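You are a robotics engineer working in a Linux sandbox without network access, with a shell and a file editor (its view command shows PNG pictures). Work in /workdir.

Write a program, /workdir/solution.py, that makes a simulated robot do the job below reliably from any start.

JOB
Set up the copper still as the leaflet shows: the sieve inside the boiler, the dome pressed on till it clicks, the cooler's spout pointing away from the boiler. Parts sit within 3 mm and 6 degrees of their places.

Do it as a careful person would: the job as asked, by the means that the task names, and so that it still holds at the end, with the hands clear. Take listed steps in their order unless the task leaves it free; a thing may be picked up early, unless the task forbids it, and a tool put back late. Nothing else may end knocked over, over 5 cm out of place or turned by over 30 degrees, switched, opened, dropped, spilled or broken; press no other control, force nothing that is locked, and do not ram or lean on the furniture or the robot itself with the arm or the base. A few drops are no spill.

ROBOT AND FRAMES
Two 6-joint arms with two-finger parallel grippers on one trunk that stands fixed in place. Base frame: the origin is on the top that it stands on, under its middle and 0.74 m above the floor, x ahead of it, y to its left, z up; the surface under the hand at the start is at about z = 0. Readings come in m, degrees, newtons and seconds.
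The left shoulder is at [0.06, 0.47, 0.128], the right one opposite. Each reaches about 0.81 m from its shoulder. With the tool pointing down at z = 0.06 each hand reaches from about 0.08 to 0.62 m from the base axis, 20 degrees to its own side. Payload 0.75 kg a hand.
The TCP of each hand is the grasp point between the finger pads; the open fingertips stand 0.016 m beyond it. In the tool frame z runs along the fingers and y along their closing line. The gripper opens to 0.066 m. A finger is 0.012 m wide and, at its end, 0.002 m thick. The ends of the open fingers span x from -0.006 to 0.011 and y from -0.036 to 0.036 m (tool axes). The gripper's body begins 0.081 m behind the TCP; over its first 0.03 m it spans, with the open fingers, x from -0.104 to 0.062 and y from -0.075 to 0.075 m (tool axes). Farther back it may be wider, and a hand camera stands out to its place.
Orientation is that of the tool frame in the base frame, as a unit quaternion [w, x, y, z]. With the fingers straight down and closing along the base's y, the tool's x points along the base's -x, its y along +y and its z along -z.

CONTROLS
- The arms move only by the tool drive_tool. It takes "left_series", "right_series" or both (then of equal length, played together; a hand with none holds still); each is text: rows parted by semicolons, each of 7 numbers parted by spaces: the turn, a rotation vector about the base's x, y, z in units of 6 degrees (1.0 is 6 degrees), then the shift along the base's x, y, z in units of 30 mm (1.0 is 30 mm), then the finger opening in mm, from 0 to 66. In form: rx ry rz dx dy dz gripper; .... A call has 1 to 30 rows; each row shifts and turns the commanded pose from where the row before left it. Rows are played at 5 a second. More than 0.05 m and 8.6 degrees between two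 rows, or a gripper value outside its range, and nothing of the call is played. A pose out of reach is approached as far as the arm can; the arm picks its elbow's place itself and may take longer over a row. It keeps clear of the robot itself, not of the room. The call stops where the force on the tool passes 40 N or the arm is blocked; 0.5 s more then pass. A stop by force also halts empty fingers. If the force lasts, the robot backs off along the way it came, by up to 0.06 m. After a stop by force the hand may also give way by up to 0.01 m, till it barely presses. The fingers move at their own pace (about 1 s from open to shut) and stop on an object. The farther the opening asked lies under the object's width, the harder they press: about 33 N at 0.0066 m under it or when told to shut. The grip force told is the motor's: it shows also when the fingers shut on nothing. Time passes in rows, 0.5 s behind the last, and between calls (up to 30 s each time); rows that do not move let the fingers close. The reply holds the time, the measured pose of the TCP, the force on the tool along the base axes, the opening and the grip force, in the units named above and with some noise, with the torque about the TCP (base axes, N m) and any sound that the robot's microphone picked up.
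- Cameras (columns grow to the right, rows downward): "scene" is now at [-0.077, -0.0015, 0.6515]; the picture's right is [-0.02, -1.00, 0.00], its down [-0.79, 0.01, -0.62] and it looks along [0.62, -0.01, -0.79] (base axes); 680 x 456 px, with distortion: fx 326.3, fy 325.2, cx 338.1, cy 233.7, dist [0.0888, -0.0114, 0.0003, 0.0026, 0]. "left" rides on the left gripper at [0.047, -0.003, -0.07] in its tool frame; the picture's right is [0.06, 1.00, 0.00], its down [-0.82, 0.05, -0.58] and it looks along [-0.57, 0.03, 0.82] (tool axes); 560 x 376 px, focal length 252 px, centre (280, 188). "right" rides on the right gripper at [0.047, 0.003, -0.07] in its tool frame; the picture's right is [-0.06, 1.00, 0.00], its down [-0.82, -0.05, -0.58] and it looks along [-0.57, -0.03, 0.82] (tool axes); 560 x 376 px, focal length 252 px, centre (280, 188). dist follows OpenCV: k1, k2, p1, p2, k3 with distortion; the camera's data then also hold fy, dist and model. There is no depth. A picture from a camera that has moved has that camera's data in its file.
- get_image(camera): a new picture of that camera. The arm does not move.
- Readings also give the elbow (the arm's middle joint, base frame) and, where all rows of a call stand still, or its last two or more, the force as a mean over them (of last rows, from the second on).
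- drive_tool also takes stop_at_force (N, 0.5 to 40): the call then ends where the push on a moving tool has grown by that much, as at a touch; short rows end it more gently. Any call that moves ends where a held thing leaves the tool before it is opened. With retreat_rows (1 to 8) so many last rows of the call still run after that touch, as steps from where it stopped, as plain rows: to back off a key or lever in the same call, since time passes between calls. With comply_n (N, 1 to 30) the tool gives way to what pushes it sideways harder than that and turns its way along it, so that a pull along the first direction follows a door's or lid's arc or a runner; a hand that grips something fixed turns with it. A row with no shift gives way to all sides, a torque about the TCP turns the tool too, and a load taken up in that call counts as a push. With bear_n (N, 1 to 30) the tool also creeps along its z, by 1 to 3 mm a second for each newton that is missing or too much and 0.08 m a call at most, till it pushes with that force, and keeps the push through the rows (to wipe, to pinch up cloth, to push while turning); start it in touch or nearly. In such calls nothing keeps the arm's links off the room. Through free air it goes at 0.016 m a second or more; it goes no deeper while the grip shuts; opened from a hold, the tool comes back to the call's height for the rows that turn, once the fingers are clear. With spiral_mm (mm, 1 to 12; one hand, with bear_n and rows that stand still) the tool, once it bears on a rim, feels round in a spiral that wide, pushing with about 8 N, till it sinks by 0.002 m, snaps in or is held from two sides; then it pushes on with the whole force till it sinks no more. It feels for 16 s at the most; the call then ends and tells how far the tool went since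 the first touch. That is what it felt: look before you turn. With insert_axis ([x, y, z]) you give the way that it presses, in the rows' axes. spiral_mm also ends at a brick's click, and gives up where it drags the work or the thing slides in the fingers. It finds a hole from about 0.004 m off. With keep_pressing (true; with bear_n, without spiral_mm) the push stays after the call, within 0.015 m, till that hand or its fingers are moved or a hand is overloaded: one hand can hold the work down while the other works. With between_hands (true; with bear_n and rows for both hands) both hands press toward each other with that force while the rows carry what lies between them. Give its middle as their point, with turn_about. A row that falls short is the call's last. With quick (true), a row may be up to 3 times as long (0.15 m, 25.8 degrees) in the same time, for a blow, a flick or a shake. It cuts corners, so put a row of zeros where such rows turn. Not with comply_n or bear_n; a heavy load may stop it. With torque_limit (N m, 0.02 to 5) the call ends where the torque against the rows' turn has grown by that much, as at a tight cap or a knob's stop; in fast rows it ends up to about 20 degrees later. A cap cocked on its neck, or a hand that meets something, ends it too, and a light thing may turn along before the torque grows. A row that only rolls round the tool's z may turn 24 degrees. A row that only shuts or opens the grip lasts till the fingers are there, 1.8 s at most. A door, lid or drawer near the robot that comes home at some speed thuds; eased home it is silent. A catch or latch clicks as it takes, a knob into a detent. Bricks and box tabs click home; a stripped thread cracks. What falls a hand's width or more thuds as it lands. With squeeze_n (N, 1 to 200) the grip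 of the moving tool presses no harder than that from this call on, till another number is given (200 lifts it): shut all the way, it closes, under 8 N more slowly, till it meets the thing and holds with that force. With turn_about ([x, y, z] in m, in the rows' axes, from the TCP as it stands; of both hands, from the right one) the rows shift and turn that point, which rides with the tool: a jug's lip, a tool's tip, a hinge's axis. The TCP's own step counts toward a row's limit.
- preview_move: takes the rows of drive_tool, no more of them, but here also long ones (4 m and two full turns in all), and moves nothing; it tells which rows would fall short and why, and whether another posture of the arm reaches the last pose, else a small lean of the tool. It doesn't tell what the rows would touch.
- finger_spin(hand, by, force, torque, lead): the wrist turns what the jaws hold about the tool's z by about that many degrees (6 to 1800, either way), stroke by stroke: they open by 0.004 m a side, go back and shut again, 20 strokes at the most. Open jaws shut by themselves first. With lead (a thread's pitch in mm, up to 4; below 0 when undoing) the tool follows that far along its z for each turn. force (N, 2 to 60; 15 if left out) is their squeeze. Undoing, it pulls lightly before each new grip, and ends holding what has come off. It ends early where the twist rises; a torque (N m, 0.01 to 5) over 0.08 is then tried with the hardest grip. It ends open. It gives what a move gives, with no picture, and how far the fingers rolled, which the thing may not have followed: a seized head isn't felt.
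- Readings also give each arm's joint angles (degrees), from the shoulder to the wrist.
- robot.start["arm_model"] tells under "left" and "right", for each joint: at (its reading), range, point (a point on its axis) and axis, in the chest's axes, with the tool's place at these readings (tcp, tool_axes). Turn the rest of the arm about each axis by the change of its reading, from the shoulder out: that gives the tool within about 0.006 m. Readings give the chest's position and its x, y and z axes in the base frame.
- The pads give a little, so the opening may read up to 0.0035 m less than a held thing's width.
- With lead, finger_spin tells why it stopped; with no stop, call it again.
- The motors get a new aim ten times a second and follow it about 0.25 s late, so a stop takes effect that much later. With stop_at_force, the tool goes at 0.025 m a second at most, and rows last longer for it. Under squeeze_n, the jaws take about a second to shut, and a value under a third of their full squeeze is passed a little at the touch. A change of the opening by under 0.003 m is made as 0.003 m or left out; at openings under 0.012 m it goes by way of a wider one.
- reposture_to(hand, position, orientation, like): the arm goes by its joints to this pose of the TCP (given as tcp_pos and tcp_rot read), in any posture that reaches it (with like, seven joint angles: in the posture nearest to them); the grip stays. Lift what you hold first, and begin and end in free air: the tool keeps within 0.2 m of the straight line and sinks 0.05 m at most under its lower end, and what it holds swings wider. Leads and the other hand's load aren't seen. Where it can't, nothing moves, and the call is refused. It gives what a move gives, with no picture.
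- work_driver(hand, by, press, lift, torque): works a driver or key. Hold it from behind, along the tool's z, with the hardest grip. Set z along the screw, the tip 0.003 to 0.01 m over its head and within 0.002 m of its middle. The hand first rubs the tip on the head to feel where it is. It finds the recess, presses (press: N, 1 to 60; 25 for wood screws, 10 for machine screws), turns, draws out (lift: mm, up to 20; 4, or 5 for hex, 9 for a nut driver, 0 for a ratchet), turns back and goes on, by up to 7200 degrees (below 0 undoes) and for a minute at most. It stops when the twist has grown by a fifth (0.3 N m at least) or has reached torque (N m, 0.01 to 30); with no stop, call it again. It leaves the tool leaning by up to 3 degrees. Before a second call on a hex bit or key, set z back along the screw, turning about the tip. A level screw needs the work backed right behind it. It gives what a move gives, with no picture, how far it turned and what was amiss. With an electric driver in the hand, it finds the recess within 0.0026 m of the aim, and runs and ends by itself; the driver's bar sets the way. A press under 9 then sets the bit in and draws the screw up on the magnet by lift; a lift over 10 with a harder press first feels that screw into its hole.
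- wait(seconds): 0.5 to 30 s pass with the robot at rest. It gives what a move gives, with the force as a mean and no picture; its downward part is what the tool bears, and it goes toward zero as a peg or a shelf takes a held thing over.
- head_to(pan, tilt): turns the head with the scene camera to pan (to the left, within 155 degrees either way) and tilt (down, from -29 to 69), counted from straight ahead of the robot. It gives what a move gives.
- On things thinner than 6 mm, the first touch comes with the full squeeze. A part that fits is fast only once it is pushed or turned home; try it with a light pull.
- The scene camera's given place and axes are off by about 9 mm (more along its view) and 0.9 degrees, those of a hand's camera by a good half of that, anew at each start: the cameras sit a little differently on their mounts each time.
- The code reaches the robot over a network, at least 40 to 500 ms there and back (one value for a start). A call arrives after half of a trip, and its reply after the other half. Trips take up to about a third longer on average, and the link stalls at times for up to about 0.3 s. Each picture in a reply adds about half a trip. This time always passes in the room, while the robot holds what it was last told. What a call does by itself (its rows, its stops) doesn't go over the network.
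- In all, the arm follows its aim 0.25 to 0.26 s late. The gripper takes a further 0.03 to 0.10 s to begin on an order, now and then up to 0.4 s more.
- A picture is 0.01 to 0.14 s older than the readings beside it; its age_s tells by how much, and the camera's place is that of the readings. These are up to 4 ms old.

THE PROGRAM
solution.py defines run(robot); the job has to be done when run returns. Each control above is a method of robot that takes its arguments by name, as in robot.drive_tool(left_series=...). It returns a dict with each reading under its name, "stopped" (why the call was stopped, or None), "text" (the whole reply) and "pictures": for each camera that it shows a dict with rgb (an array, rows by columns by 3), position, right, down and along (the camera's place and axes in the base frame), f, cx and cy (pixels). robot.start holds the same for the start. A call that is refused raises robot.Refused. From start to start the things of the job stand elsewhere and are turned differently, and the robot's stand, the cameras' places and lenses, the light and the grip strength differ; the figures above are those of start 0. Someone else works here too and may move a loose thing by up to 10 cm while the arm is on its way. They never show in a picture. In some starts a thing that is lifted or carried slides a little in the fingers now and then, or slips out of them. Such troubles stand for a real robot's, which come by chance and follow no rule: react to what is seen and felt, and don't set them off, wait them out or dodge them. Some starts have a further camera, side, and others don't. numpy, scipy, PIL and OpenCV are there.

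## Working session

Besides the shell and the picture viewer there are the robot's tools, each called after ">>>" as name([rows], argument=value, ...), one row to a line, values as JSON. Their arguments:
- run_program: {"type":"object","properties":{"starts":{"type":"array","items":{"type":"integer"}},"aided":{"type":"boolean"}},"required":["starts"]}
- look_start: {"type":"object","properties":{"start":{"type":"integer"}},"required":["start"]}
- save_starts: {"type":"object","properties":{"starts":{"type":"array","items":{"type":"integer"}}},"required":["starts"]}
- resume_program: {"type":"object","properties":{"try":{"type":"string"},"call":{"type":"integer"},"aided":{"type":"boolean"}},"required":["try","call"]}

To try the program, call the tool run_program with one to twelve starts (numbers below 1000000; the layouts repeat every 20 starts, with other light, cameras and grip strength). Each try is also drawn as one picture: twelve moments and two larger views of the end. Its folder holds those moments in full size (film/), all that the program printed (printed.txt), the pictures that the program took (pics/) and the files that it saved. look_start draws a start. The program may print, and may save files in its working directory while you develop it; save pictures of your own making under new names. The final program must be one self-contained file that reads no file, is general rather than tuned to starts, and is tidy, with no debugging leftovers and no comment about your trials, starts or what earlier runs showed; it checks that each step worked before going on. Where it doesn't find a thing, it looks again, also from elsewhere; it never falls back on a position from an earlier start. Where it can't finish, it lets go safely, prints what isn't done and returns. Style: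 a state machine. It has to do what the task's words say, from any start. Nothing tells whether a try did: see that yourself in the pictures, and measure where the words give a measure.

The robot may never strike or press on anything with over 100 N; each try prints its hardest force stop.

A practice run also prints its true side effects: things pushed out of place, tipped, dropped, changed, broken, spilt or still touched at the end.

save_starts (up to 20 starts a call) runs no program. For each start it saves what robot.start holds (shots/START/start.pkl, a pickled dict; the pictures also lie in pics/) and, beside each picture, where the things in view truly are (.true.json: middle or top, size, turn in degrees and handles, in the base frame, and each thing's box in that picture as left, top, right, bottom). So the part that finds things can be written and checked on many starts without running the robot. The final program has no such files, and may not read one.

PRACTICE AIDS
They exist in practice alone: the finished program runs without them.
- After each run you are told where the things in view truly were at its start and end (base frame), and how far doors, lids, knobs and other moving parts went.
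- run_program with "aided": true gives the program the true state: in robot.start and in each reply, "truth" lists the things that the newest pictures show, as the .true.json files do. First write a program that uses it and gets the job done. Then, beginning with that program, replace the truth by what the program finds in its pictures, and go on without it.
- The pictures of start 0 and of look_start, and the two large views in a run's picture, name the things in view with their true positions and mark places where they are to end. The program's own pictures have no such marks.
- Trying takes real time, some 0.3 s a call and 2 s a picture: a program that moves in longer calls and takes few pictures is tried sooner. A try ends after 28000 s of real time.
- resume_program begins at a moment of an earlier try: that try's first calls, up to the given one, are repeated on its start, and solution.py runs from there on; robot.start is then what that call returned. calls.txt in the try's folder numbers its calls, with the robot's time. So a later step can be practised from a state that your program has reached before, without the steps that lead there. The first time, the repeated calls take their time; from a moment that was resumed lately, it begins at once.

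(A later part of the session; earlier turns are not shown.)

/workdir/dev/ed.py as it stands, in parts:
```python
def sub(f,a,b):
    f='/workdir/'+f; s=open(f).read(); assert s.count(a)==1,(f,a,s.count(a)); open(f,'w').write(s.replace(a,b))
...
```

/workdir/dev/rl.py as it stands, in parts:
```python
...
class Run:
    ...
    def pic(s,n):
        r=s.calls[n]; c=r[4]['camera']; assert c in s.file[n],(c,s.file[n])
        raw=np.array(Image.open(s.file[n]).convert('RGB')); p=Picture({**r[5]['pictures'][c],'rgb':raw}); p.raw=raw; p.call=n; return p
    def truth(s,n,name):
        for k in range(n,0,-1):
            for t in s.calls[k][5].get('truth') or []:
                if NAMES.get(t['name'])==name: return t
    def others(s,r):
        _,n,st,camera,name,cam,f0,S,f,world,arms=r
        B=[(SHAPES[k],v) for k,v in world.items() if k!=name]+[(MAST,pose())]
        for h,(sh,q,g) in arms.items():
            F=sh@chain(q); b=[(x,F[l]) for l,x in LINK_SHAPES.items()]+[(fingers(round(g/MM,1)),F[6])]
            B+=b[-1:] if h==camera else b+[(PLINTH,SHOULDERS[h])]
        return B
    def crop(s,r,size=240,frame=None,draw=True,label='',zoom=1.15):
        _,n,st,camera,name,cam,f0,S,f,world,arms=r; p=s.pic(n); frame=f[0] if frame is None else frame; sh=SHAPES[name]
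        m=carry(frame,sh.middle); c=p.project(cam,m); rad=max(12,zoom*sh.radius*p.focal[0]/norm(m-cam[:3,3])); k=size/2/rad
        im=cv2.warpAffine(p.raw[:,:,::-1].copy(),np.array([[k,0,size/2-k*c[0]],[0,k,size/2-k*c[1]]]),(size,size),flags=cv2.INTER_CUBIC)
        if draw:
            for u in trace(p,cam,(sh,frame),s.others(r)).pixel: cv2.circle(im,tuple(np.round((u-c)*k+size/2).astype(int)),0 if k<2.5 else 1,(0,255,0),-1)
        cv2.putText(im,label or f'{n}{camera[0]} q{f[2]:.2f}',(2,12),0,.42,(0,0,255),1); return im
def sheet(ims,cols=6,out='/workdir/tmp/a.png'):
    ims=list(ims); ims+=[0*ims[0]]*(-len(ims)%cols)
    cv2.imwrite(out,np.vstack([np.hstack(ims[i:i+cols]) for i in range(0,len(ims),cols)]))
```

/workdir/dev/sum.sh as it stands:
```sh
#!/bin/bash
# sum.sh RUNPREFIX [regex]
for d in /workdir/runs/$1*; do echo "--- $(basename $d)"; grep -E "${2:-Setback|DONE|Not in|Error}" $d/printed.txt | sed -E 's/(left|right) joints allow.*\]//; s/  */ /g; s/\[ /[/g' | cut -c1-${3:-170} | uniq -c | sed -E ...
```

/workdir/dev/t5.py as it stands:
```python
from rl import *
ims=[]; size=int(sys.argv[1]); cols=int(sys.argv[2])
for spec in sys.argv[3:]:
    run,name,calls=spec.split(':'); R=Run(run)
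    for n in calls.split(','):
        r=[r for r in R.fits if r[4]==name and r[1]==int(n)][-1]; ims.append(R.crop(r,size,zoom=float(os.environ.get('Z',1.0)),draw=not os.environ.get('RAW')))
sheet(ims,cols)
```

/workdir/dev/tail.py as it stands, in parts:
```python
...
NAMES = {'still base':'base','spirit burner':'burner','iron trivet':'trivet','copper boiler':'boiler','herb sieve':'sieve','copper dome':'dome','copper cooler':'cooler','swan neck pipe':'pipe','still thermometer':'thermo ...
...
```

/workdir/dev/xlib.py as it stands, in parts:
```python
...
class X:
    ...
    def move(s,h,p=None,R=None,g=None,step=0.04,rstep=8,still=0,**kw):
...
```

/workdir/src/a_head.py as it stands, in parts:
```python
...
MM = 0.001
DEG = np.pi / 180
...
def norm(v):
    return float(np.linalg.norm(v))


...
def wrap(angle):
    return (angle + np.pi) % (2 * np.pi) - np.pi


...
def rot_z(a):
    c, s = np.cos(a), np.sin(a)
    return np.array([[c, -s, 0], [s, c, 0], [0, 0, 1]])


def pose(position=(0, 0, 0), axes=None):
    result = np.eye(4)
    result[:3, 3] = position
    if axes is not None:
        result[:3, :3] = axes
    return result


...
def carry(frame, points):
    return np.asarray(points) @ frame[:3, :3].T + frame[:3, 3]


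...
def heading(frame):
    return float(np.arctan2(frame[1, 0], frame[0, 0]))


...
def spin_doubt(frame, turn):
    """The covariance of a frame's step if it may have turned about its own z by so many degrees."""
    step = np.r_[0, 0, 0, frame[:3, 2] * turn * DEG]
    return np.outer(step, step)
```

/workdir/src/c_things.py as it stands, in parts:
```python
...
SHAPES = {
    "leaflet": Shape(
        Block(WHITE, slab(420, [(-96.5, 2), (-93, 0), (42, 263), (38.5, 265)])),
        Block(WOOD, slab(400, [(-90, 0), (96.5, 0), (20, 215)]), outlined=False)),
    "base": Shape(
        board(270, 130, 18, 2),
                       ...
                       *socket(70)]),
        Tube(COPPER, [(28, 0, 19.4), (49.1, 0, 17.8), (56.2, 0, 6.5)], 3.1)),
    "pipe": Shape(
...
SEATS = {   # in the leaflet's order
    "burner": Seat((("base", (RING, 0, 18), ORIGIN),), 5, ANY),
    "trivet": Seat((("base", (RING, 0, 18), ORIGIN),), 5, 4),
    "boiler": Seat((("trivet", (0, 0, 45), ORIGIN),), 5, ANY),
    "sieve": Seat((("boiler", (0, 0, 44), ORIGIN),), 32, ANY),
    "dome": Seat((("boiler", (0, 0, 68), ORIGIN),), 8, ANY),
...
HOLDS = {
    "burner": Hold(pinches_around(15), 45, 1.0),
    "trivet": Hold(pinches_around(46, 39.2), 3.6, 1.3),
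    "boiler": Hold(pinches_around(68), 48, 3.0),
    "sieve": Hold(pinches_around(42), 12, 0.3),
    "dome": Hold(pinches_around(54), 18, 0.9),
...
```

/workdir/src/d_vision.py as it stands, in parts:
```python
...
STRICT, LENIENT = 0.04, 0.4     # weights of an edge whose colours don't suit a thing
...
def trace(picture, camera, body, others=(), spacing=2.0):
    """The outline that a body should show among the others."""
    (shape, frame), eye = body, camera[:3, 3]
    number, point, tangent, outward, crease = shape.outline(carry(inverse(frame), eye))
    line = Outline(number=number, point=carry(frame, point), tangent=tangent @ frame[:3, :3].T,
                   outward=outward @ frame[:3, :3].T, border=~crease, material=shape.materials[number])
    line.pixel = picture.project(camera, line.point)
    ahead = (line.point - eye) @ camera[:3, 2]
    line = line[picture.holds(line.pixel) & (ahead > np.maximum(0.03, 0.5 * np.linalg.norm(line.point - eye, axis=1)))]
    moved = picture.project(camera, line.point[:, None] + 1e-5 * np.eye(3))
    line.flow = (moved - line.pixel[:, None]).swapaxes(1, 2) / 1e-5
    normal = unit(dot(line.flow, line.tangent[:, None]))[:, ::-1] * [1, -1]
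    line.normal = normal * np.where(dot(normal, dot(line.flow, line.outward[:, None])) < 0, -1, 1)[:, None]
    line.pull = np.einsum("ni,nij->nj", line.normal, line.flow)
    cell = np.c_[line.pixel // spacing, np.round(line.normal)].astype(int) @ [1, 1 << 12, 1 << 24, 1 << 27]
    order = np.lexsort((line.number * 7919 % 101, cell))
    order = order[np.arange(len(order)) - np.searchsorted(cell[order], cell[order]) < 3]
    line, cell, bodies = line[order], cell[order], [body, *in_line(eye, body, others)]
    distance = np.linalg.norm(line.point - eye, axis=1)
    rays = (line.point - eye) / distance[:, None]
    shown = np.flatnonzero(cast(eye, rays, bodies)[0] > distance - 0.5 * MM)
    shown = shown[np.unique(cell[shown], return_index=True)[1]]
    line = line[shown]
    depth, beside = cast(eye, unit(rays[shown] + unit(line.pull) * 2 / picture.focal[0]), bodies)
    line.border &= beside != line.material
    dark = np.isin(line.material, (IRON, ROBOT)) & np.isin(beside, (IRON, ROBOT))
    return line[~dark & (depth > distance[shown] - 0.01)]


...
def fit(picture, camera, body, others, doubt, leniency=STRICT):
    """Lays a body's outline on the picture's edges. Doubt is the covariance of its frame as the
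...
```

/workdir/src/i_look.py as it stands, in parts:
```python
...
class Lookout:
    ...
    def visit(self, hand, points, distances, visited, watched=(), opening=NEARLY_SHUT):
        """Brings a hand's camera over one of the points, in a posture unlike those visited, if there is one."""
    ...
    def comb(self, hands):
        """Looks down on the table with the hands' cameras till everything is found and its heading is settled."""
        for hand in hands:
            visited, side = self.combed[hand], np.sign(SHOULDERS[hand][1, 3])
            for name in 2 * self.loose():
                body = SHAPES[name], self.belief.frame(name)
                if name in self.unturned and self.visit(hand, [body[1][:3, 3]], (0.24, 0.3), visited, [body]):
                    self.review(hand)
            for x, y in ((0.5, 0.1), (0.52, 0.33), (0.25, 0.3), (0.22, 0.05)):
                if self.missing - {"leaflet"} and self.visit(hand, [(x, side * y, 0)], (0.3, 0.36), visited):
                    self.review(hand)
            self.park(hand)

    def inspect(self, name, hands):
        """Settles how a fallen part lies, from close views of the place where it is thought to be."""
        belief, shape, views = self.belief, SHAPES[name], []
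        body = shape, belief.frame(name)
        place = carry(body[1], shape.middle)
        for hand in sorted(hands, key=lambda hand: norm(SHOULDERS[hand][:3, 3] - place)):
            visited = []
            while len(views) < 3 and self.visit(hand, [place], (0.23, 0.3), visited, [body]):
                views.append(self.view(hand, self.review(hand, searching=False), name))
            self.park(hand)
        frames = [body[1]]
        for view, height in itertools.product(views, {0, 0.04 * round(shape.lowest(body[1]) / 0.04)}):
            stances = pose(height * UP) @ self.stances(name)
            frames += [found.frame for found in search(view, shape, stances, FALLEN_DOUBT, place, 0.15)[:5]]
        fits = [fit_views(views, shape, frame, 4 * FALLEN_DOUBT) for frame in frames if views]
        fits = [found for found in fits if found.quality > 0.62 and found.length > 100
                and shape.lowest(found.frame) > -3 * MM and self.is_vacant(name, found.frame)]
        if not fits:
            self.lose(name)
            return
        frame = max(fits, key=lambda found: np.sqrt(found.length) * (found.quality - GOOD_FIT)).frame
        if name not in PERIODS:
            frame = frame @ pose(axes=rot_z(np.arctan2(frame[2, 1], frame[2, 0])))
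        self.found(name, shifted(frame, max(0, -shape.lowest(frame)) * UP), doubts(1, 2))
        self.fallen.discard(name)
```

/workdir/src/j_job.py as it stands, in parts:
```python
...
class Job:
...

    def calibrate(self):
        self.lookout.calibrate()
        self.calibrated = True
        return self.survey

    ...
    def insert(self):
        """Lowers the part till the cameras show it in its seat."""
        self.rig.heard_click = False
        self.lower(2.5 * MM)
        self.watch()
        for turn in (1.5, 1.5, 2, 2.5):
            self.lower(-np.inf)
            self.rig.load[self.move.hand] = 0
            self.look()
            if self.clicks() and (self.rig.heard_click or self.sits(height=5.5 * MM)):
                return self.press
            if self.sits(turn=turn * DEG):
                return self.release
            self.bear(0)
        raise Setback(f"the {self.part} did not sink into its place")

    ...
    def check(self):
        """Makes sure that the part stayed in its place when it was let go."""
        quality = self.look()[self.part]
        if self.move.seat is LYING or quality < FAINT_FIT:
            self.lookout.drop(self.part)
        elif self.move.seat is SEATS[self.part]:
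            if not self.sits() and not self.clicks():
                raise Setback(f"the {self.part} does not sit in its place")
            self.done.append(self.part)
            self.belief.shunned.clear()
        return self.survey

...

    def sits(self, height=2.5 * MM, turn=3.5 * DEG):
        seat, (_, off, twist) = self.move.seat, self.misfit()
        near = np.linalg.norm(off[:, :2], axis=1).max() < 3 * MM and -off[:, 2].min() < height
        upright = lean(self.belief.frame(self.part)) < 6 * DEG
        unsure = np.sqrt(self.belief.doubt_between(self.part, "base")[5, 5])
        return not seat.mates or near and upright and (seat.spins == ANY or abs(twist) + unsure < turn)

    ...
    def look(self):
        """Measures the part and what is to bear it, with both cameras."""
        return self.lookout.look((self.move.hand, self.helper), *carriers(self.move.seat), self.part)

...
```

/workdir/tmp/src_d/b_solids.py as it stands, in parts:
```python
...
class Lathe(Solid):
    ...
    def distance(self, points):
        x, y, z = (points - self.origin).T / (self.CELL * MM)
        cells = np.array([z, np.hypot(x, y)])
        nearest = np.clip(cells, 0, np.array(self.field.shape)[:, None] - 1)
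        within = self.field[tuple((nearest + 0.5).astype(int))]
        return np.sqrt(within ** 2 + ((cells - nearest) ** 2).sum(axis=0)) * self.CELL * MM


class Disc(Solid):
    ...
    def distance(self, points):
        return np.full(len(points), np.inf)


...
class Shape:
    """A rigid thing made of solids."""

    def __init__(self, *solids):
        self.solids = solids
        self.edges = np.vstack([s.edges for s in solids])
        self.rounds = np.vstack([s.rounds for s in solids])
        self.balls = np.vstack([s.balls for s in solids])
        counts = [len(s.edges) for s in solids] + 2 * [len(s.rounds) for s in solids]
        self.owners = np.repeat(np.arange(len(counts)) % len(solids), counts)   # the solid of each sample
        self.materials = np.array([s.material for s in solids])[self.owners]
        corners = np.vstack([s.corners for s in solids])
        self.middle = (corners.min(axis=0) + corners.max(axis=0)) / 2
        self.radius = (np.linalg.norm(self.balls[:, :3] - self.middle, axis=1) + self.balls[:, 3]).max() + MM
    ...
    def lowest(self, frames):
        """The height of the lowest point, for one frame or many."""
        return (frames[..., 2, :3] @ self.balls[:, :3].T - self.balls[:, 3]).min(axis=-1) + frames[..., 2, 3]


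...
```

>>> run_program(starts=[3,4,7,9,12,15], aided=true)

```text
start 3: the program ran to its end; ended at 1488 s after 757 calls; force stops 0; side effects: none; picture: runs/018_start3/film.png
truly, at the start (base frame, m): still base middle [0.367, 0.075, 0.035], turned -90.0 degrees; spirit burner middle [0.216, 0.09, 0.018], turned -14.0 degrees; iron trivet middle [0.174, 0.29, 0.025], turned -81.0 degrees; copper boiler middle [0.502, 0.105, 0.038], turned 7.0 degrees; herb sieve middle [0.376, 0.444, 0.024], turned -74.0 degrees; copper cooler middle [0.227, -0.362, 0.042], turned -59.0 degrees; swan neck pipe middle [0.41, -0.205, 0.065], turned -100.0 degrees; still thermometer middle [0.24, -0.009, 0.014], turned 73.0 degrees; copper dome middle [0.246, -0.117, 0.03], turned -14.0 degrees; pipe rest middle [0.41, -0.205, 0.037], turned -100.0 degrees; small wooden stand middle [0.319, -0.211, 0.014], turned -90.0 degrees; leaflet middle [0.615, -0.184, 0.133], turned -87.0 degrees
truly, at the end (base frame, m): still base middle [0.367, 0.075, 0.035], turned -90.0 degrees; spirit burner middle [0.368, 0.144, 0.036], turned 19.0 degrees; iron trivet middle [0.368, 0.144, 0.043], turned -90.0 degrees; copper boiler middle [0.369, 0.144, 0.101], turned 0.0 degrees; copper cooler middle [0.367, -0.025, 0.104], turned -91.0 degrees; swan neck pipe middle [0.368, 0.067, 0.183], turned -91.0 degrees; still thermometer middle [0.369, 0.145, 0.233], turned -86.0 degrees; copper dome middle [0.369, 0.144, 0.161], turned -23.0 degrees; small wooden stand middle [0.319, -0.211, 0.014], turned -90.0 degrees; pipe rest middle [0.41, -0.205, 0.037], turned -100.0 degrees

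start 4: the program ran to its end; ended at 1224 s after 645 calls; force stops 0; side effects: none; picture: runs/018_start4/film.png
truly, at the start (base frame, m): still base middle [0.382, 0.104, 0.035], turned -13.0 degrees; spirit burner middle [0.124, 0.051, 0.018], turned -3.0 degrees; iron trivet middle [0.34, 0.28, 0.025], turned -58.0 degrees; copper boiler middle [0.52, 0.268, 0.038], turned -85.0 degrees; herb sieve middle [0.154, 0.311, 0.024], turned 10.0 degrees; copper cooler middle [0.282, -0.43, 0.042], turned -105.0 degrees; swan neck pipe middle [0.36, -0.149, 0.065], turned -94.0 degrees; still thermometer middle [0.203, -0.399, 0.014], turned -165.0 degrees; copper dome middle [0.18, -0.069, 0.03], turned -55.0 degrees; pipe rest middle [0.36, -0.149, 0.037], turned -94.0 degrees; small wooden stand middle [0.269, -0.261, 0.014], turned -90.0 degrees; leaflet middle [0.559, -0.336, 0.133], turned -94.0 degrees
truly, at the end (base frame, m): still base middle [0.382, 0.104, 0.035], turned -13.0 degrees; iron trivet middle [0.314, 0.118, 0.043], turned -12.0 degrees; copper boiler middle [0.314, 0.117, 0.101], turned -113.0 degrees; copper cooler middle [0.48, 0.083, 0.104], turned -12.0 degrees; swan neck pipe middle [0.39, 0.102, 0.183], turned -12.0 degrees; still thermometer middle [0.313, 0.117, 0.233], turned 36.0 degrees; copper dome middle [0.314, 0.117, 0.161], turned -36.0 degrees; leaflet middle [0.559, -0.336, 0.133], turned -94.0 degrees; small wooden stand middle [0.269, -0.261, 0.014], turned -90.0 degrees

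start 7: the program ran to its end; ended at 1137 s after 599 calls; force stops 0; side effects: none; picture: runs/018_start7/film.png
truly, at the start (base frame, m): still base middle [0.305, 0.069, 0.035], turned 154.0 degrees; spirit burner middle [0.221, 0.379, 0.018], turned 112.0 degrees; iron trivet middle [0.433, 0.38, 0.025], turned -27.0 degrees; copper boiler middle [0.271, 0.274, 0.038], turned -91.0 degrees; herb sieve middle [0.117, 0.286, 0.024], turned -158.0 degrees; copper cooler middle [0.197, -0.11, 0.042], turned 95.0 degrees; swan neck pipe middle [0.359, -0.217, 0.065], turned -91.0 degrees; still thermometer middle [0.445, -0.216, 0.014], turned 73.0 degrees; copper dome middle [0.194, -0.308, 0.03], turned 35.0 degrees; pipe rest middle [0.359, -0.217, 0.037], turned -91.0 degrees; small wooden stand middle [0.269, -0.211, 0.014], turned -90.0 degrees; leaflet middle [0.601, -0.133, 0.133], turned -91.0 degrees
truly, at the end (base frame, m): still base middle [0.305, 0.068, 0.035], turned 154.0 degrees; iron trivet middle [0.368, 0.037, 0.043], turned 64.0 degrees; copper boiler middle [0.368, 0.037, 0.101], turned -101.0 degrees; copper cooler middle [0.216, 0.111, 0.104], turned 157.0 degrees; swan neck pipe middle [0.298, 0.072, 0.183], turned 154.0 degrees; still thermometer middle [0.367, 0.038, 0.233], turned 58.0 degrees; copper dome middle [0.368, 0.037, 0.161], turned -116.0 degrees; small wooden stand middle [0.269, -0.211, 0.014], turned -90.0 degrees; pipe rest middle [0.355, -0.213, 0.037], turned -91.0 degrees

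start 9: the program ran to its end; ended at 1678 s after 802 calls; force stops 0; side effects: none; picture: runs/018_start9/film.png
truly, at the start (base frame, m): still base middle [0.301, -0.012, 0.035], turned -171.0 degrees; spirit burner middle [0.256, 0.278, 0.018], turned 83.0 degrees; iron trivet middle [0.432, 0.442, 0.025], turned -93.0 degrees; copper boiler middle [0.418, 0.23, 0.038], turned -23.0 degrees; herb sieve middle [0.514, 0.02, 0.024], turned 178.0 degrees; copper cooler middle [0.218, -0.345, 0.042], turned -55.0 degrees; swan neck pipe middle [0.427, -0.269, 0.065], turned -100.0 degrees; still thermometer middle [0.327, -0.447, 0.014], turned 8.0 degrees; copper dome middle [0.237, 0.129, 0.03], turned -159.0 degrees; small wooden stand middle [0.319, -0.261, 0.014], turned -90.0 degrees; pipe rest middle [0.427, -0.269, 0.037], turned -100.0 degrees; leaflet middle [0.601, -0.295, 0.133], turned -89.0 degrees
truly, at the end (base frame, m): still base middle [0.301, -0.012, 0.035], turned -171.0 degrees; spirit burner middle [0.37, -0.002, 0.036], turned -164.0 degrees; iron trivet middle [0.37, -0.003, 0.043], turned -172.0 degrees; copper boiler middle [0.37, -0.002, 0.101], turned -47.0 degrees; copper cooler middle [0.203, -0.027, 0.104], turned -171.0 degrees; swan neck pipe middle [0.294, -0.014, 0.183], turned -172.0 degrees; still thermometer middle [0.371, -0.003, 0.233], turned 51.0 degrees; copper dome middle [0.37, -0.002, 0.161], turned 164.0 degrees; small wooden stand middle [0.352, -0.285, 0.014], turned -100.0 degrees; pipe rest middle [0.426, -0.267, 0.037], turned -102.0 degrees; leaflet middle [0.601, -0.295, 0.133], turned -89.0 degrees

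start 12: the program ran to its end; ended at 1620 s after 670 calls; force stops 0; side effects: none; picture: runs/018_start12/film.png
truly, at the start (base frame, m): still base middle [0.21, 0.068, 0.035], turned 176.0 degrees; spirit burner middle [0.27, 0.252, 0.018], turned 128.0 degrees; iron trivet middle [0.492, 0.317, 0.025], turned -67.0 degrees; copper boiler middle [0.434, 0.156, 0.038], turned -92.0 degrees; herb sieve middle [0.221, -0.068, 0.024], turned 180.0 degrees; copper cooler middle [0.276, -0.592, 0.042], turned -86.0 degrees; swan neck pipe middle [0.453, -0.379, 0.065], turned -109.0 degrees; still thermometer middle [0.264, -0.319, 0.014], turned 175.0 degrees; copper dome middle [0.359, -0.086, 0.03], turned 52.0 degrees; small wooden stand middle [0.319, -0.361, 0.014], turned -90.0 degrees; pipe rest middle [0.453, -0.379, 0.037], turned -109.0 degrees; leaflet middle [0.644, -0.281, 0.133], turned -86.0 degrees
truly, at the end (base frame, m): still base middle [0.21, 0.068, 0.035], turned 176.0 degrees; iron trivet middle [0.281, 0.063, 0.043], turned -95.0 degrees; copper boiler middle [0.281, 0.063, 0.101], turned -111.0 degrees; copper cooler middle [0.111, 0.075, 0.104], turned 176.0 degrees; swan neck pipe middle [0.203, 0.068, 0.183], turned 176.0 degrees; still thermometer middle [0.281, 0.063, 0.233], turned 40.0 degrees; copper dome middle [0.281, 0.063, 0.161], turned 45.0 degrees; small wooden stand middle [0.319, -0.361, 0.014], turned -90.0 degrees; pipe rest middle [0.453, -0.379, 0.037], turned -110.0 degrees

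start 15: the program ran to its end; ended at 1132 s after 608 calls; force stops 0; side effects: none; picture: runs/018_start15/film.png
truly, at the start (base frame, m): still base middle [0.367, 0.025, 0.035], turned -90.0 degrees; spirit burner middle [0.288, 0.307, 0.018], turned 67.0 degrees; iron trivet middle [0.473, 0.321, 0.025], turned 71.0 degrees; copper boiler middle [0.206, 0.142, 0.038], turned 110.0 degrees; herb sieve middle [0.529, 0.125, 0.024], turned 52.0 degrees; copper cooler middle [0.133, -0.292, 0.042], turned 142.0 degrees; swan neck pipe middle [0.413, -0.261, 0.065], turned -87.0 degrees; still thermometer middle [0.294, -0.191, 0.014], turned -113.0 degrees; copper dome middle [0.198, 0.022, 0.03], turned 9.0 degrees; small wooden stand middle [0.319, -0.261, 0.014], turned -90.0 degrees; pipe rest middle [0.413, -0.261, 0.037], turned -87.0 degrees; leaflet middle [0.615, -0.337, 0.133], turned -97.0 degrees
truly, at the end (base frame, m): still base middle [0.367, 0.025, 0.035], turned -90.0 degrees; spirit burner middle [0.367, 0.095, 0.036], turned 174.0 degrees; iron trivet middle [0.368, 0.094, 0.043], turned 0.0 degrees; copper boiler middle [0.368, 0.095, 0.101], turned 139.0 degrees; copper cooler middle [0.367, -0.075, 0.104], turned -90.0 degrees; swan neck pipe middle [0.367, 0.017, 0.183], turned -90.0 degrees; still thermometer middle [0.368, 0.095, 0.233], turned -100.0 degrees; copper dome middle [0.368, 0.095, 0.161], turned 34.0 degrees; small wooden stand middle [0.319, -0.261, 0.014], turned -90.0 degrees; pipe rest middle [0.413, -0.261, 0.037], turned -87.0 degrees; leaflet middle [0.615, -0.337, 0.133], turned -97.0 degrees
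```

```bash
cd /workdir; rm -rf tmp/src_e; cp -r src tmp/src_e; dev/sum.sh 018 'Setback|DONE|Not in|Error|Neither|NONE.*low|Trace' 120 20 | grep -v FORCED | sed "s/DONE.*\] /DONE /"; cd dev; python - <<'E'
from rl import *
for run,names in (('018_start9',('stand','rest')),('018_start7',('rest','cooler'))):
  R=Run(run)
  for name in names:
    last=None
    for n,r in R.calls.items():
        for t in r[5].get('truth') or []:
            if NAMES.get(t['name'])==name and (last is None or norm(np.subtract(t['centre'],last[0]))>.0019 or abs(t['yaw']-last[1])>.9):
                last=t['centre'],t['yaw']; print(run,name,n,r[2],*last)
E
```

```text
--- 018_start12
Setback: the left arm was stopped: stopped in row 7 (left hand): the held thing left the tool; the commanded pose is now
Setback: the sieve is not where it was
Setback: the right arm was stopped: stopped in row 8 (right hand): the held thing left the tool; the commanded pose is n
DONE {'burner': 2, 'sieve': 3, 'pipe': 
--- 018_start15
Setback: the right arm was stopped: stopped in row 12 (right hand): the held thing left the tool; the commanded pose is 
DONE {'burner': 2, 'pipe': 3, 'thermome
--- 018_start3
Setback: the left arm was stopped: stopped in row 11 (left hand): the held thing left the tool; the commanded pose is no
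Setback: the left arm was stopped: stopped in row 11 (left hand): the held thing left the tool; the commanded pose is no
Setback: the left arm was stopped: stopped in row 10 (left hand): the held thing left the tool; the commanded pose is no
DONE {'burner': 2, 'trivet': 2, 'dome':
--- 018_start4
Setback: the fingers did not get round the pipe
DONE {'trivet': 2, 'pipe': 4, 'thermome
--- 018_start7
Setback: the right arm was stopped: stopped in row 14 (right hand): the held thing left the tool; the commanded pose is 
DONE {'trivet': 2, 'pipe': 3, 'thermome
--- 018_start9
Setback: the right arm was stopped: stopped in row 11 (right hand): the held thing left the tool; the commanded pose is 
DONE {'cooler': 4, 'pipe': 4, 'thermome
018_start9 stand 1  [0.319, -0.261, 0.014] -90.0
018_start9 stand 321 bring [0.351, -0.285, 0.014] -107.0
018_start9 stand 322 bring [0.351, -0.285, 0.014] -106.0
018_start9 stand 356 grasp [0.352, -0.286, 0.014] -105.0
018_start9 stand 357 grasp [0.355, -0.286, 0.014] -102.0
018_start9 stand 683 bring [0.352, -0.285, 0.014] -101.0
018_start9 stand 708 grasp [0.352, -0.285, 0.014] -100.0
018_start9 rest 1  [0.427, -0.269, 0.037] -100.0
018_start9 rest 380 release [0.427, -0.269, 0.037] -101.0
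018_start9 rest 597 insert [0.426, -0.267, 0.037] -101.0
018_start9 rest 599 insert [0.426, -0.267, 0.037] -102.0
018_start7 rest 1  [0.359, -0.217, 0.037] -91.0
018_start7 rest 404 bring [0.358, -0.216, 0.037] -90.0
018_start7 rest 431 grasp [0.358, -0.217, 0.037] -91.0
018_start7 rest 432 grasp [0.356, -0.213, 0.037] -91.0
018_start7 cooler 1  [0.197, -0.11, 0.042] 95.0
018_start7 cooler 353 grasp [0.195, -0.111, 0.042] 103.0
018_start7 cooler 354 grasp [0.195, -0.111, 0.073] 103.0
018_start7 cooler 356 bring [0.213, 0.11, 0.143] 159.0
018_start7 cooler 360 bring [0.215, 0.111, 0.119] 159.0
018_start7 cooler 363 insert [0.216, 0.111, 0.116] 159.0
018_start7 cooler 364 insert [0.216, 0.111, 0.113] 159.0
018_start7 cooler 367 insert [0.216, 0.111, 0.113] 158.0
018_start7 cooler 368 insert [0.216, 0.11, 0.113] 157.0
018_start7 cooler 370 insert [0.216, 0.109, 0.111] 157.0
018_start7 cooler 371 insert [0.216, 0.11, 0.108] 157.0
018_start7 cooler 372 insert [0.216, 0.11, 0.106] 157.0
018_start7 cooler 374 insert [0.217, 0.11, 0.105] 156.0
018_start7 cooler 379 release [0.216, 0.111, 0.104] 157.0
```

```bash
cd /workdir; export OMP_NUM_THREADS=1 OPENBLAS_NUM_THREADS=1; awk '/== approach cooler/,/== approach pipe/' runs/018_start7/printed.txt | grep -E 'fit cooler|est c' | sed -E 's/  */ /g' | cut -c1-170; cd dev; python - <<'E'
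from rl import *
for d in sorted(glob.glob('/workdir/runs/01[68]_*')):
    R=Run(os.path.basename(d)); E=[]
    for r in R.fits:
        if r[4]=='cooler' and r[2] in('bring','insert','check') and r[8][1][5,5]>(1/(1*DEG))**2 and norm(r[8][0][:2,3]-carry(r[9]['base'],(.085,0,0))[:2])<.01:
            t=[t for t in R.calls[r[1]][5].get('truth') or [] if NAMES.get(t['name'])=='cooler']
            if t: E.append((r[1],r[3][0],wrap(heading(r[8][0])-heading(r[9]['base'])-(t[0]['yaw']-R.truth(r[1],'base')['yaw'])*DEG)/DEG))
    print(d[-11:],*[f'{c}{e:.1f}' for n,c,e in E[:12]])
E
Z=1.3 python t5.py 300 4 018_start7:cooler:376,377,383,384
```

```text
 fit cooler l#341 q0.69x365 m2.8 d[ 0.37 0.51 0.03 -0.01 0. -0.01] sz0.6
 fit cooler l#343 q0.72x457 m3.5 d[ 0.11 -0.55 -0. -0.07 -0. 0.63] sz0.4
 fit cooler l#345 q0.70x461 m2.2 d[-0.01 0.35 -0. -0.04 0. 0.09] sz0.5
 fit cooler l#352 q0.71x452 m1.8 d[-0.1 -0.24 -0. -0.03 -0. 0.05] sz0.4
 fit cooler l#355 q0.73x409 m1.0 d[ 0.02 -1.27 0.09 -0.56 0.06 3.2 ] sz0.4
 est cooler [ 204.2 -125.55 30.56] lean0.3 in base [ 12.88 220.83 30.94 0.22 0.16 -56.96] truth ([0.195, -0.111, 0.073], [0.03, 0.115], 1, 103.0)
 fit cooler l#358 q0.69x406 m0.1 r#359 q0.82x169 m2.1 d[-0.21 0.09 -0.34 0.08 0.02 0.22] sz0.4
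 fit cooler l#361 q0.71x415 m0.4 r#362 q0.77x202 m3.3 d[ 0.17 0.01 -0.16 0.02 0.11 0.49] sz0.4
 fit cooler l#365 q0.71x405 m0.6 r#366 q0.86x202 m3.1 d[-0.09 0.28 0.14 0.16 0.11 2.15] sz0.3
 fit cooler l#376 q0.70x405 m1.7 r#377 q0.85x167 m3.8 d[ 0.19 1.67 -0.34 1.31 -0.03 -0.36] sz0.3
 est cooler [236.45 105.31 62.54] lean1.7 in base [83.85 -1.08 62.92 -1.52 -0.74 -0.52] truth ([0.217, 0.11, 0.105], [0.062, 0.148], 1, 156.0)
 fit cooler l#382 q0.75x370 m1.0 r#383 q0.86x177 m3.2 d[-0.33 0.09 -0.15 -1.41 -0.5 2.66] sz0.5
 est cooler [236.01 105.41 62.4 ] lean0.7 in base [84.28 -0.97 62.79 -0.45 0.24 2.22] truth ([0.216, 0.111, 0.104], [0.062, 0.146], 0, 157.0)
016_start13 l-1.2 r-0.9 l-1.1 r-0.9 l-1.1 r-0.9 l-1.6 r-2.0 l-0.9 r-1.1 l-1.2 r-1.5
016_start18 r-0.1 r-0.3 r0.0 r-1.2 r-1.0 l-0.6
/016_start2 r-0.5 r-0.0 r0.4 r-0.5 r2.9 l3.0 l2.9 l2.9 l1.9 l1.9
/016_start4 r-0.1 l-1.0 r0.3 l-0.6 r-0.3 l-0.9 r-0.3 l-0.2 r-1.0 l-0.7 l-0.5 l-0.4
/016_start7
/016_start9 r0.1 r0.4 r-0.1 r0.3 l-0.1 r-0.2 l-0.3 l-0.4 l-0.6 l-1.7 l-1.7
018_start12 r8.1 l0.3 l0.8 l0.1 l0.3 r0.2 l-0.4 l-0.3 l-0.2 l-0.3 l-1.2 l-1.1
018_start15 r-0.8 l-0.6 r0.0 l-0.0 r-0.0 l0.0 r-0.1 l-0.2 r0.1 l0.0 r-0.1
/018_start3 l-6.5 r-7.0 r-6.1 l-4.4 r0.2 l0.2 r4.3 l3.3 r-0.5 l-0.4 r-0.6 l-0.5
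/018_start4 r-0.4 l-0.3 r-4.5 l-2.0 r-0.8 l-0.9 r-0.8 l-0.3 r-1.4 l-1.0 l-0.7 l-0.5
/018_start7 l-5.3 r-4.9 l-5.6 r-4.7 l-2.8 r-2.6 l-3.5 r-2.5 r-0.8 r-0.5 r-0.6 r-0.6
/018_start9 r-1.2 r0.2 r0.5 r0.5 l-0.0 r0.4 l0.3 l0.3 l0.4 l0.2 l0.1Traceback (most recent call last):
  File "/workdir/dev/t5.py", line 6, in <module>
    r=[r for r in R.fits if r[4]==name and r[1]==int(n)][-1]; ims.append(R.crop(r,size,zoom=float(os.environ.get('Z',1.0)),draw=not os.environ.get('RAW')))
      ~~~~~~~~~~~~~~~~~~~~~~~~~~~~~~~~~~~~~~~~~~~~~~~~~~^^^^
IndexError: list index out of range
```

```bash
cd /workdir/dev; export OMP_NUM_THREADS=1 OPENBLAS_NUM_THREADS=1; python - <<'E'
from rl import *
ims=[]
for d,ks in (('018_start7',(0,1,6,7)),('018_start3',(0,1,6,7)),('018_start12',(0,1)),('016_start2',(4,5))):
    R=Run(d); E=[r for r in R.fits if r[4]=='cooler' and r[2] in('bring','insert','check') and r[8][1][5,5]>(1/(1*DEG))**2 and norm(r[8][0][:2,3]-carry(r[9]['base'],(.085,0,0))[:2])<.01]
    ims+=[R.crop(E[k],330,zoom=1.05) for k in ks]
sheet(ims,4)
E
```

```text
(no output)
```

View /workdir/tmp/a.png

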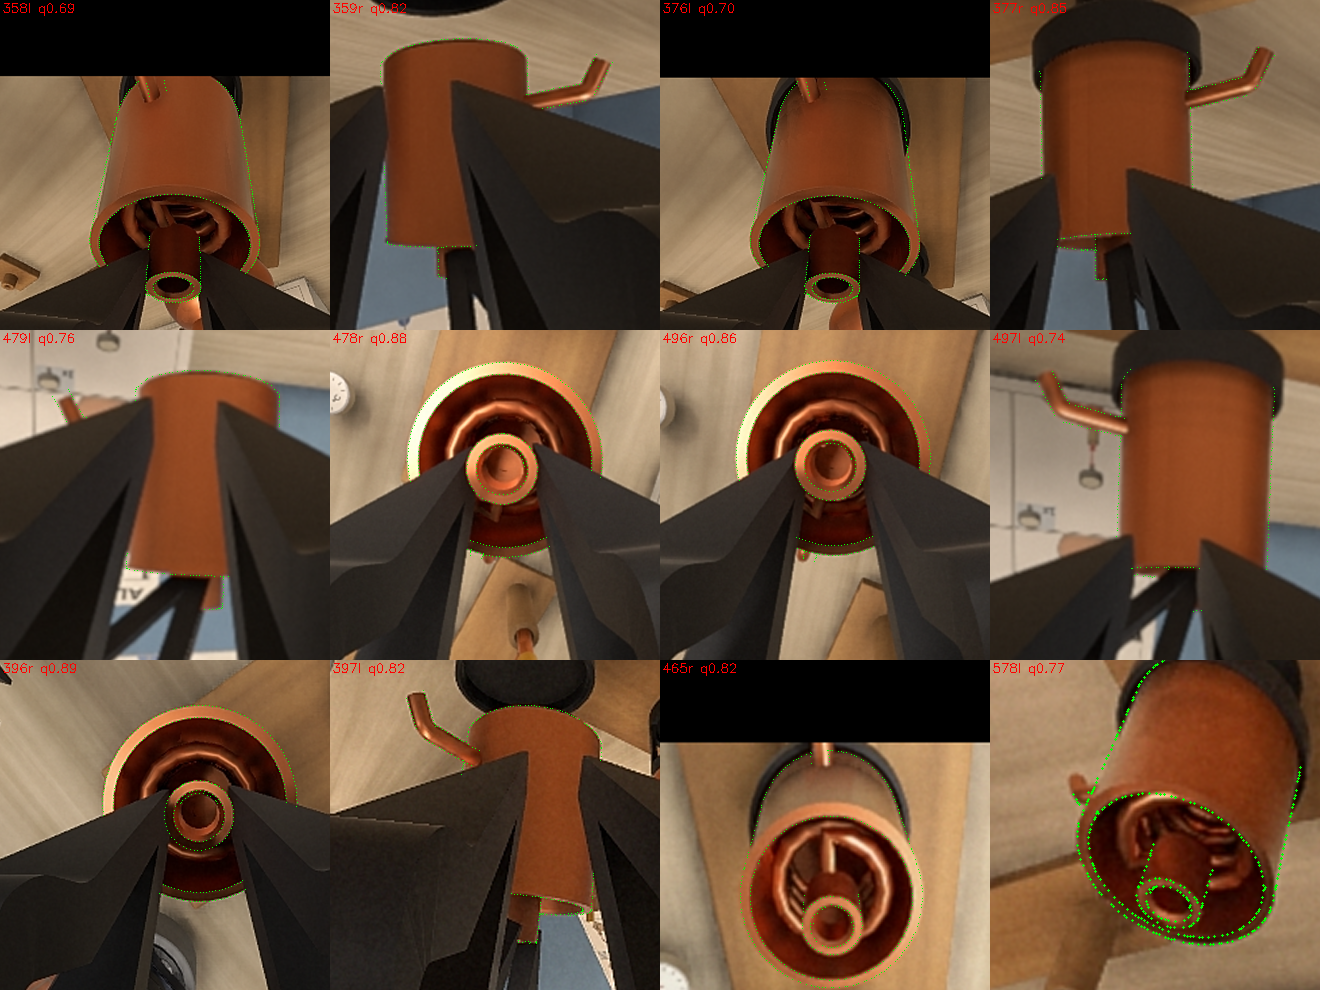

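```bash
cd /workdir/dev; export OMP_NUM_THREADS=1 OPENBLAS_NUM_THREADS=1; cat > t13.py <<'E'
from rl import *
rng=np.random.default_rng(0); out=[]; sh=SHAPES['cooler']
for d in sorted(glob.glob('/workdir/runs/01[4568]_*')):
    R=Run(os.path.basename(d))
    for r in R.fits:
        if r[4]=='cooler' and r[3]!='scene' and r[2] in('bring','insert','check') and norm(r[8][0][:2,3]-carry(r[9]['base'],(.085,0,0))[:2])<.01:
            t=[t for t in R.calls[r[1]][5].get('truth') or [] if NAMES.get(t['name'])=='cooler']
            if not t: continue
            want=heading(r[9]['base'])+(t[0]['yaw']-R.truth(r[1],'base')['yaw'])*DEG; f=r[8][0]; f=f@pose(axes=rot_z(want-heading(f)+rng.normal()*3.5*DEG))
            O=R.others(r); F=fit(R.pic(r[1]),r[5],(sh,f),O,r[7]+spin_doubt(f,4),LENIENT); line=trace(R.pic(r[1]),r[5],(sh,F.frame),O); own=sh.owners[line.number]==1
            sd=np.sqrt(np.linalg.inv(np.linalg.inv(r[7]+spin_doubt(f,4))+F.information)[5,5])/DEG
            if own.any(): out.append((norm(np.ptp(line.point[own],axis=0))/MM,wrap(heading(F.frame)-want)/DEG,sd,own.sum(),int(d.split('/')[-1][:3])*100+int(d.split('start')[1]),r[1]))
out=np.array(out)
for a,b in ((0,8),(8,14),(14,18),(18,22),(22,26),(26,30),(30,60)):
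    o=out[(out[:,0]>=a)&(out[:,0]<b)]
    if len(o): print(a,b,len(o),'mean%.1f rms%.1f max%.1f sd%.1f'%(o[:,1].mean(),np.sqrt((o[:,1]**2).mean()),abs(o[:,1]).max(),np.median(o[:,2])))
print(out[(out[:,0]>22)&(abs(out[:,1])>2.2)].round(1))
E
python t13.py
```

```text
0 8 8 mean0.2 rms3.3 max6.9 sd0.7
8 14 35 mean0.3 rms2.9 max8.2 sd0.4
14 18 19 mean-0.7 rms2.6 max8.7 sd0.3
18 22 24 mean-0.5 rms1.3 max4.8 sd0.3
22 26 29 mean-0.0 rms1.8 max8.2 sd0.3
26 30 53 mean-0.1 rms1.2 max2.3 sd0.3
30 60 133 mean-0.5 rms1.3 max4.6 sd0.3
[[  32.2    2.9    0.6   31.  1406.   412. ]
 [  33.2   -4.6    0.5   45.  1408.   520. ]
 [  33.5   -4.     0.5   44.  1408.   593. ]
 [  33.8   -2.8    0.5   38.  1514.   352. ]
 [  34.    -2.4    0.7   40.  1515.   352. ]
 [  25.5    2.9    0.5   21.  1515.   406. ]
 [  31.4   -2.2    0.2   40.  1613.   466. ]
 [  31.3   -2.5    0.3   25.  1613.   601. ]
 [  31.4   -2.8    0.3   28.  1613.   604. ]
 [  31.2   -2.3    0.3   23.  1613.   608. ]
 [  30.8   -2.6    0.3   27.  1613.   622. ]
 [  30.8   -2.7    0.3   29.  1613.   628. ]
 [  22.9    8.2    0.6   13.  1803.   576. ]
 [  27.3   -2.3    0.4   23.  1803.   593. ]
 [  34.6   -3.8    0.8   50.  1807.   359. ]]
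```

```bash
cd /workdir/dev; cat > /tmp/e4.py <<'E'
import sys; sys.path.insert(0,'/workdir/dev')
from ed import *
sub('src/b_solids.py','''    """A rigid thing made of solids."""

    def __init__(self, *solids):
        self.solids = solids
''','''    """A rigid thing made of solids. Spans tells for each solid how many mm of it must show to be relied on."""

    def __init__(self, *solids, spans=()):
        self.solids, self.spans = solids, spans
''')
sub('src/c_things.py','(56.2, 0, 6.5)], 3.1)),','(56.2, 0, 6.5)], 3.1),\n        spans=(0, 24)),')
sub('src/d_vision.py','''    return line[~dark & (depth > distance[shown] - 0.01)]
''','''    line = line[~dark & (depth > distance[shown] - 0.01)]
    for owner, span in enumerate(shape.spans):
        own = shape.owners[line.number] == owner
        if own.any() and norm(np.ptp(line.point[own], axis=0)) < span * MM:
            line = line[~own]
    return line
''')
f='src/i_look.py'
sub(f,'''    def calibrate(self):''','''    def visit_thing(self, hand, name, visited):
        shape, frame = SHAPES[name], self.belief.frame(name)
        return self.visit(hand, [carry(frame, shape.middle)], (0.23, 0.3), visited, [(shape, frame)])

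    def calibrate(self):''')
sub(f,'''                body = SHAPES[name], self.belief.frame(name)
                if name in self.unturned and self.visit(hand, [body[1][:3, 3]], (0.24, 0.3), visited, [body]):
''','''                if name in self.unturned and self.visit_thing(hand, name, visited):
''')
sub(f,'self.visit(hand, [place], (0.23, 0.3), visited, [body]):','self.visit_thing(hand, name, visited):')
sub(f,'''        body = shape, belief.frame(name)
        place = carry(body[1], shape.middle)
''','''        frames = [belief.frame(name)]
        place = carry(frames[0], shape.middle)
''')
sub(f,'''        frames = [body[1]]
''','')
sub(f,'shape.lowest(body[1])','shape.lowest(frames[0])')
f='src/j_job.py'
sub(f,'''        quality = self.look()[self.part]
''','''        seated = self.move.seat is SEATS[self.part]
        if seated and HOLDS[self.part].play:
            self.lookout.visit_thing(self.move.hand, self.part, [])
        quality = self.look()[self.part]
''')
sub(f,'''        elif self.move.seat is SEATS[self.part]:
''','''        elif seated:
''')
sub(f,'unsure = np.sqrt(self.belief','unsure = 2 * np.sqrt(self.belief')
sub(f,'(1.5, 1.5, 2, 2.5)','(2, 2, 2.5, 3)')
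sub(f,'turn=3.5 * DEG','turn=4 * DEG')
E
python /tmp/e4.py; cd ..; python dev/build.py
```

```text
2214 lines
```

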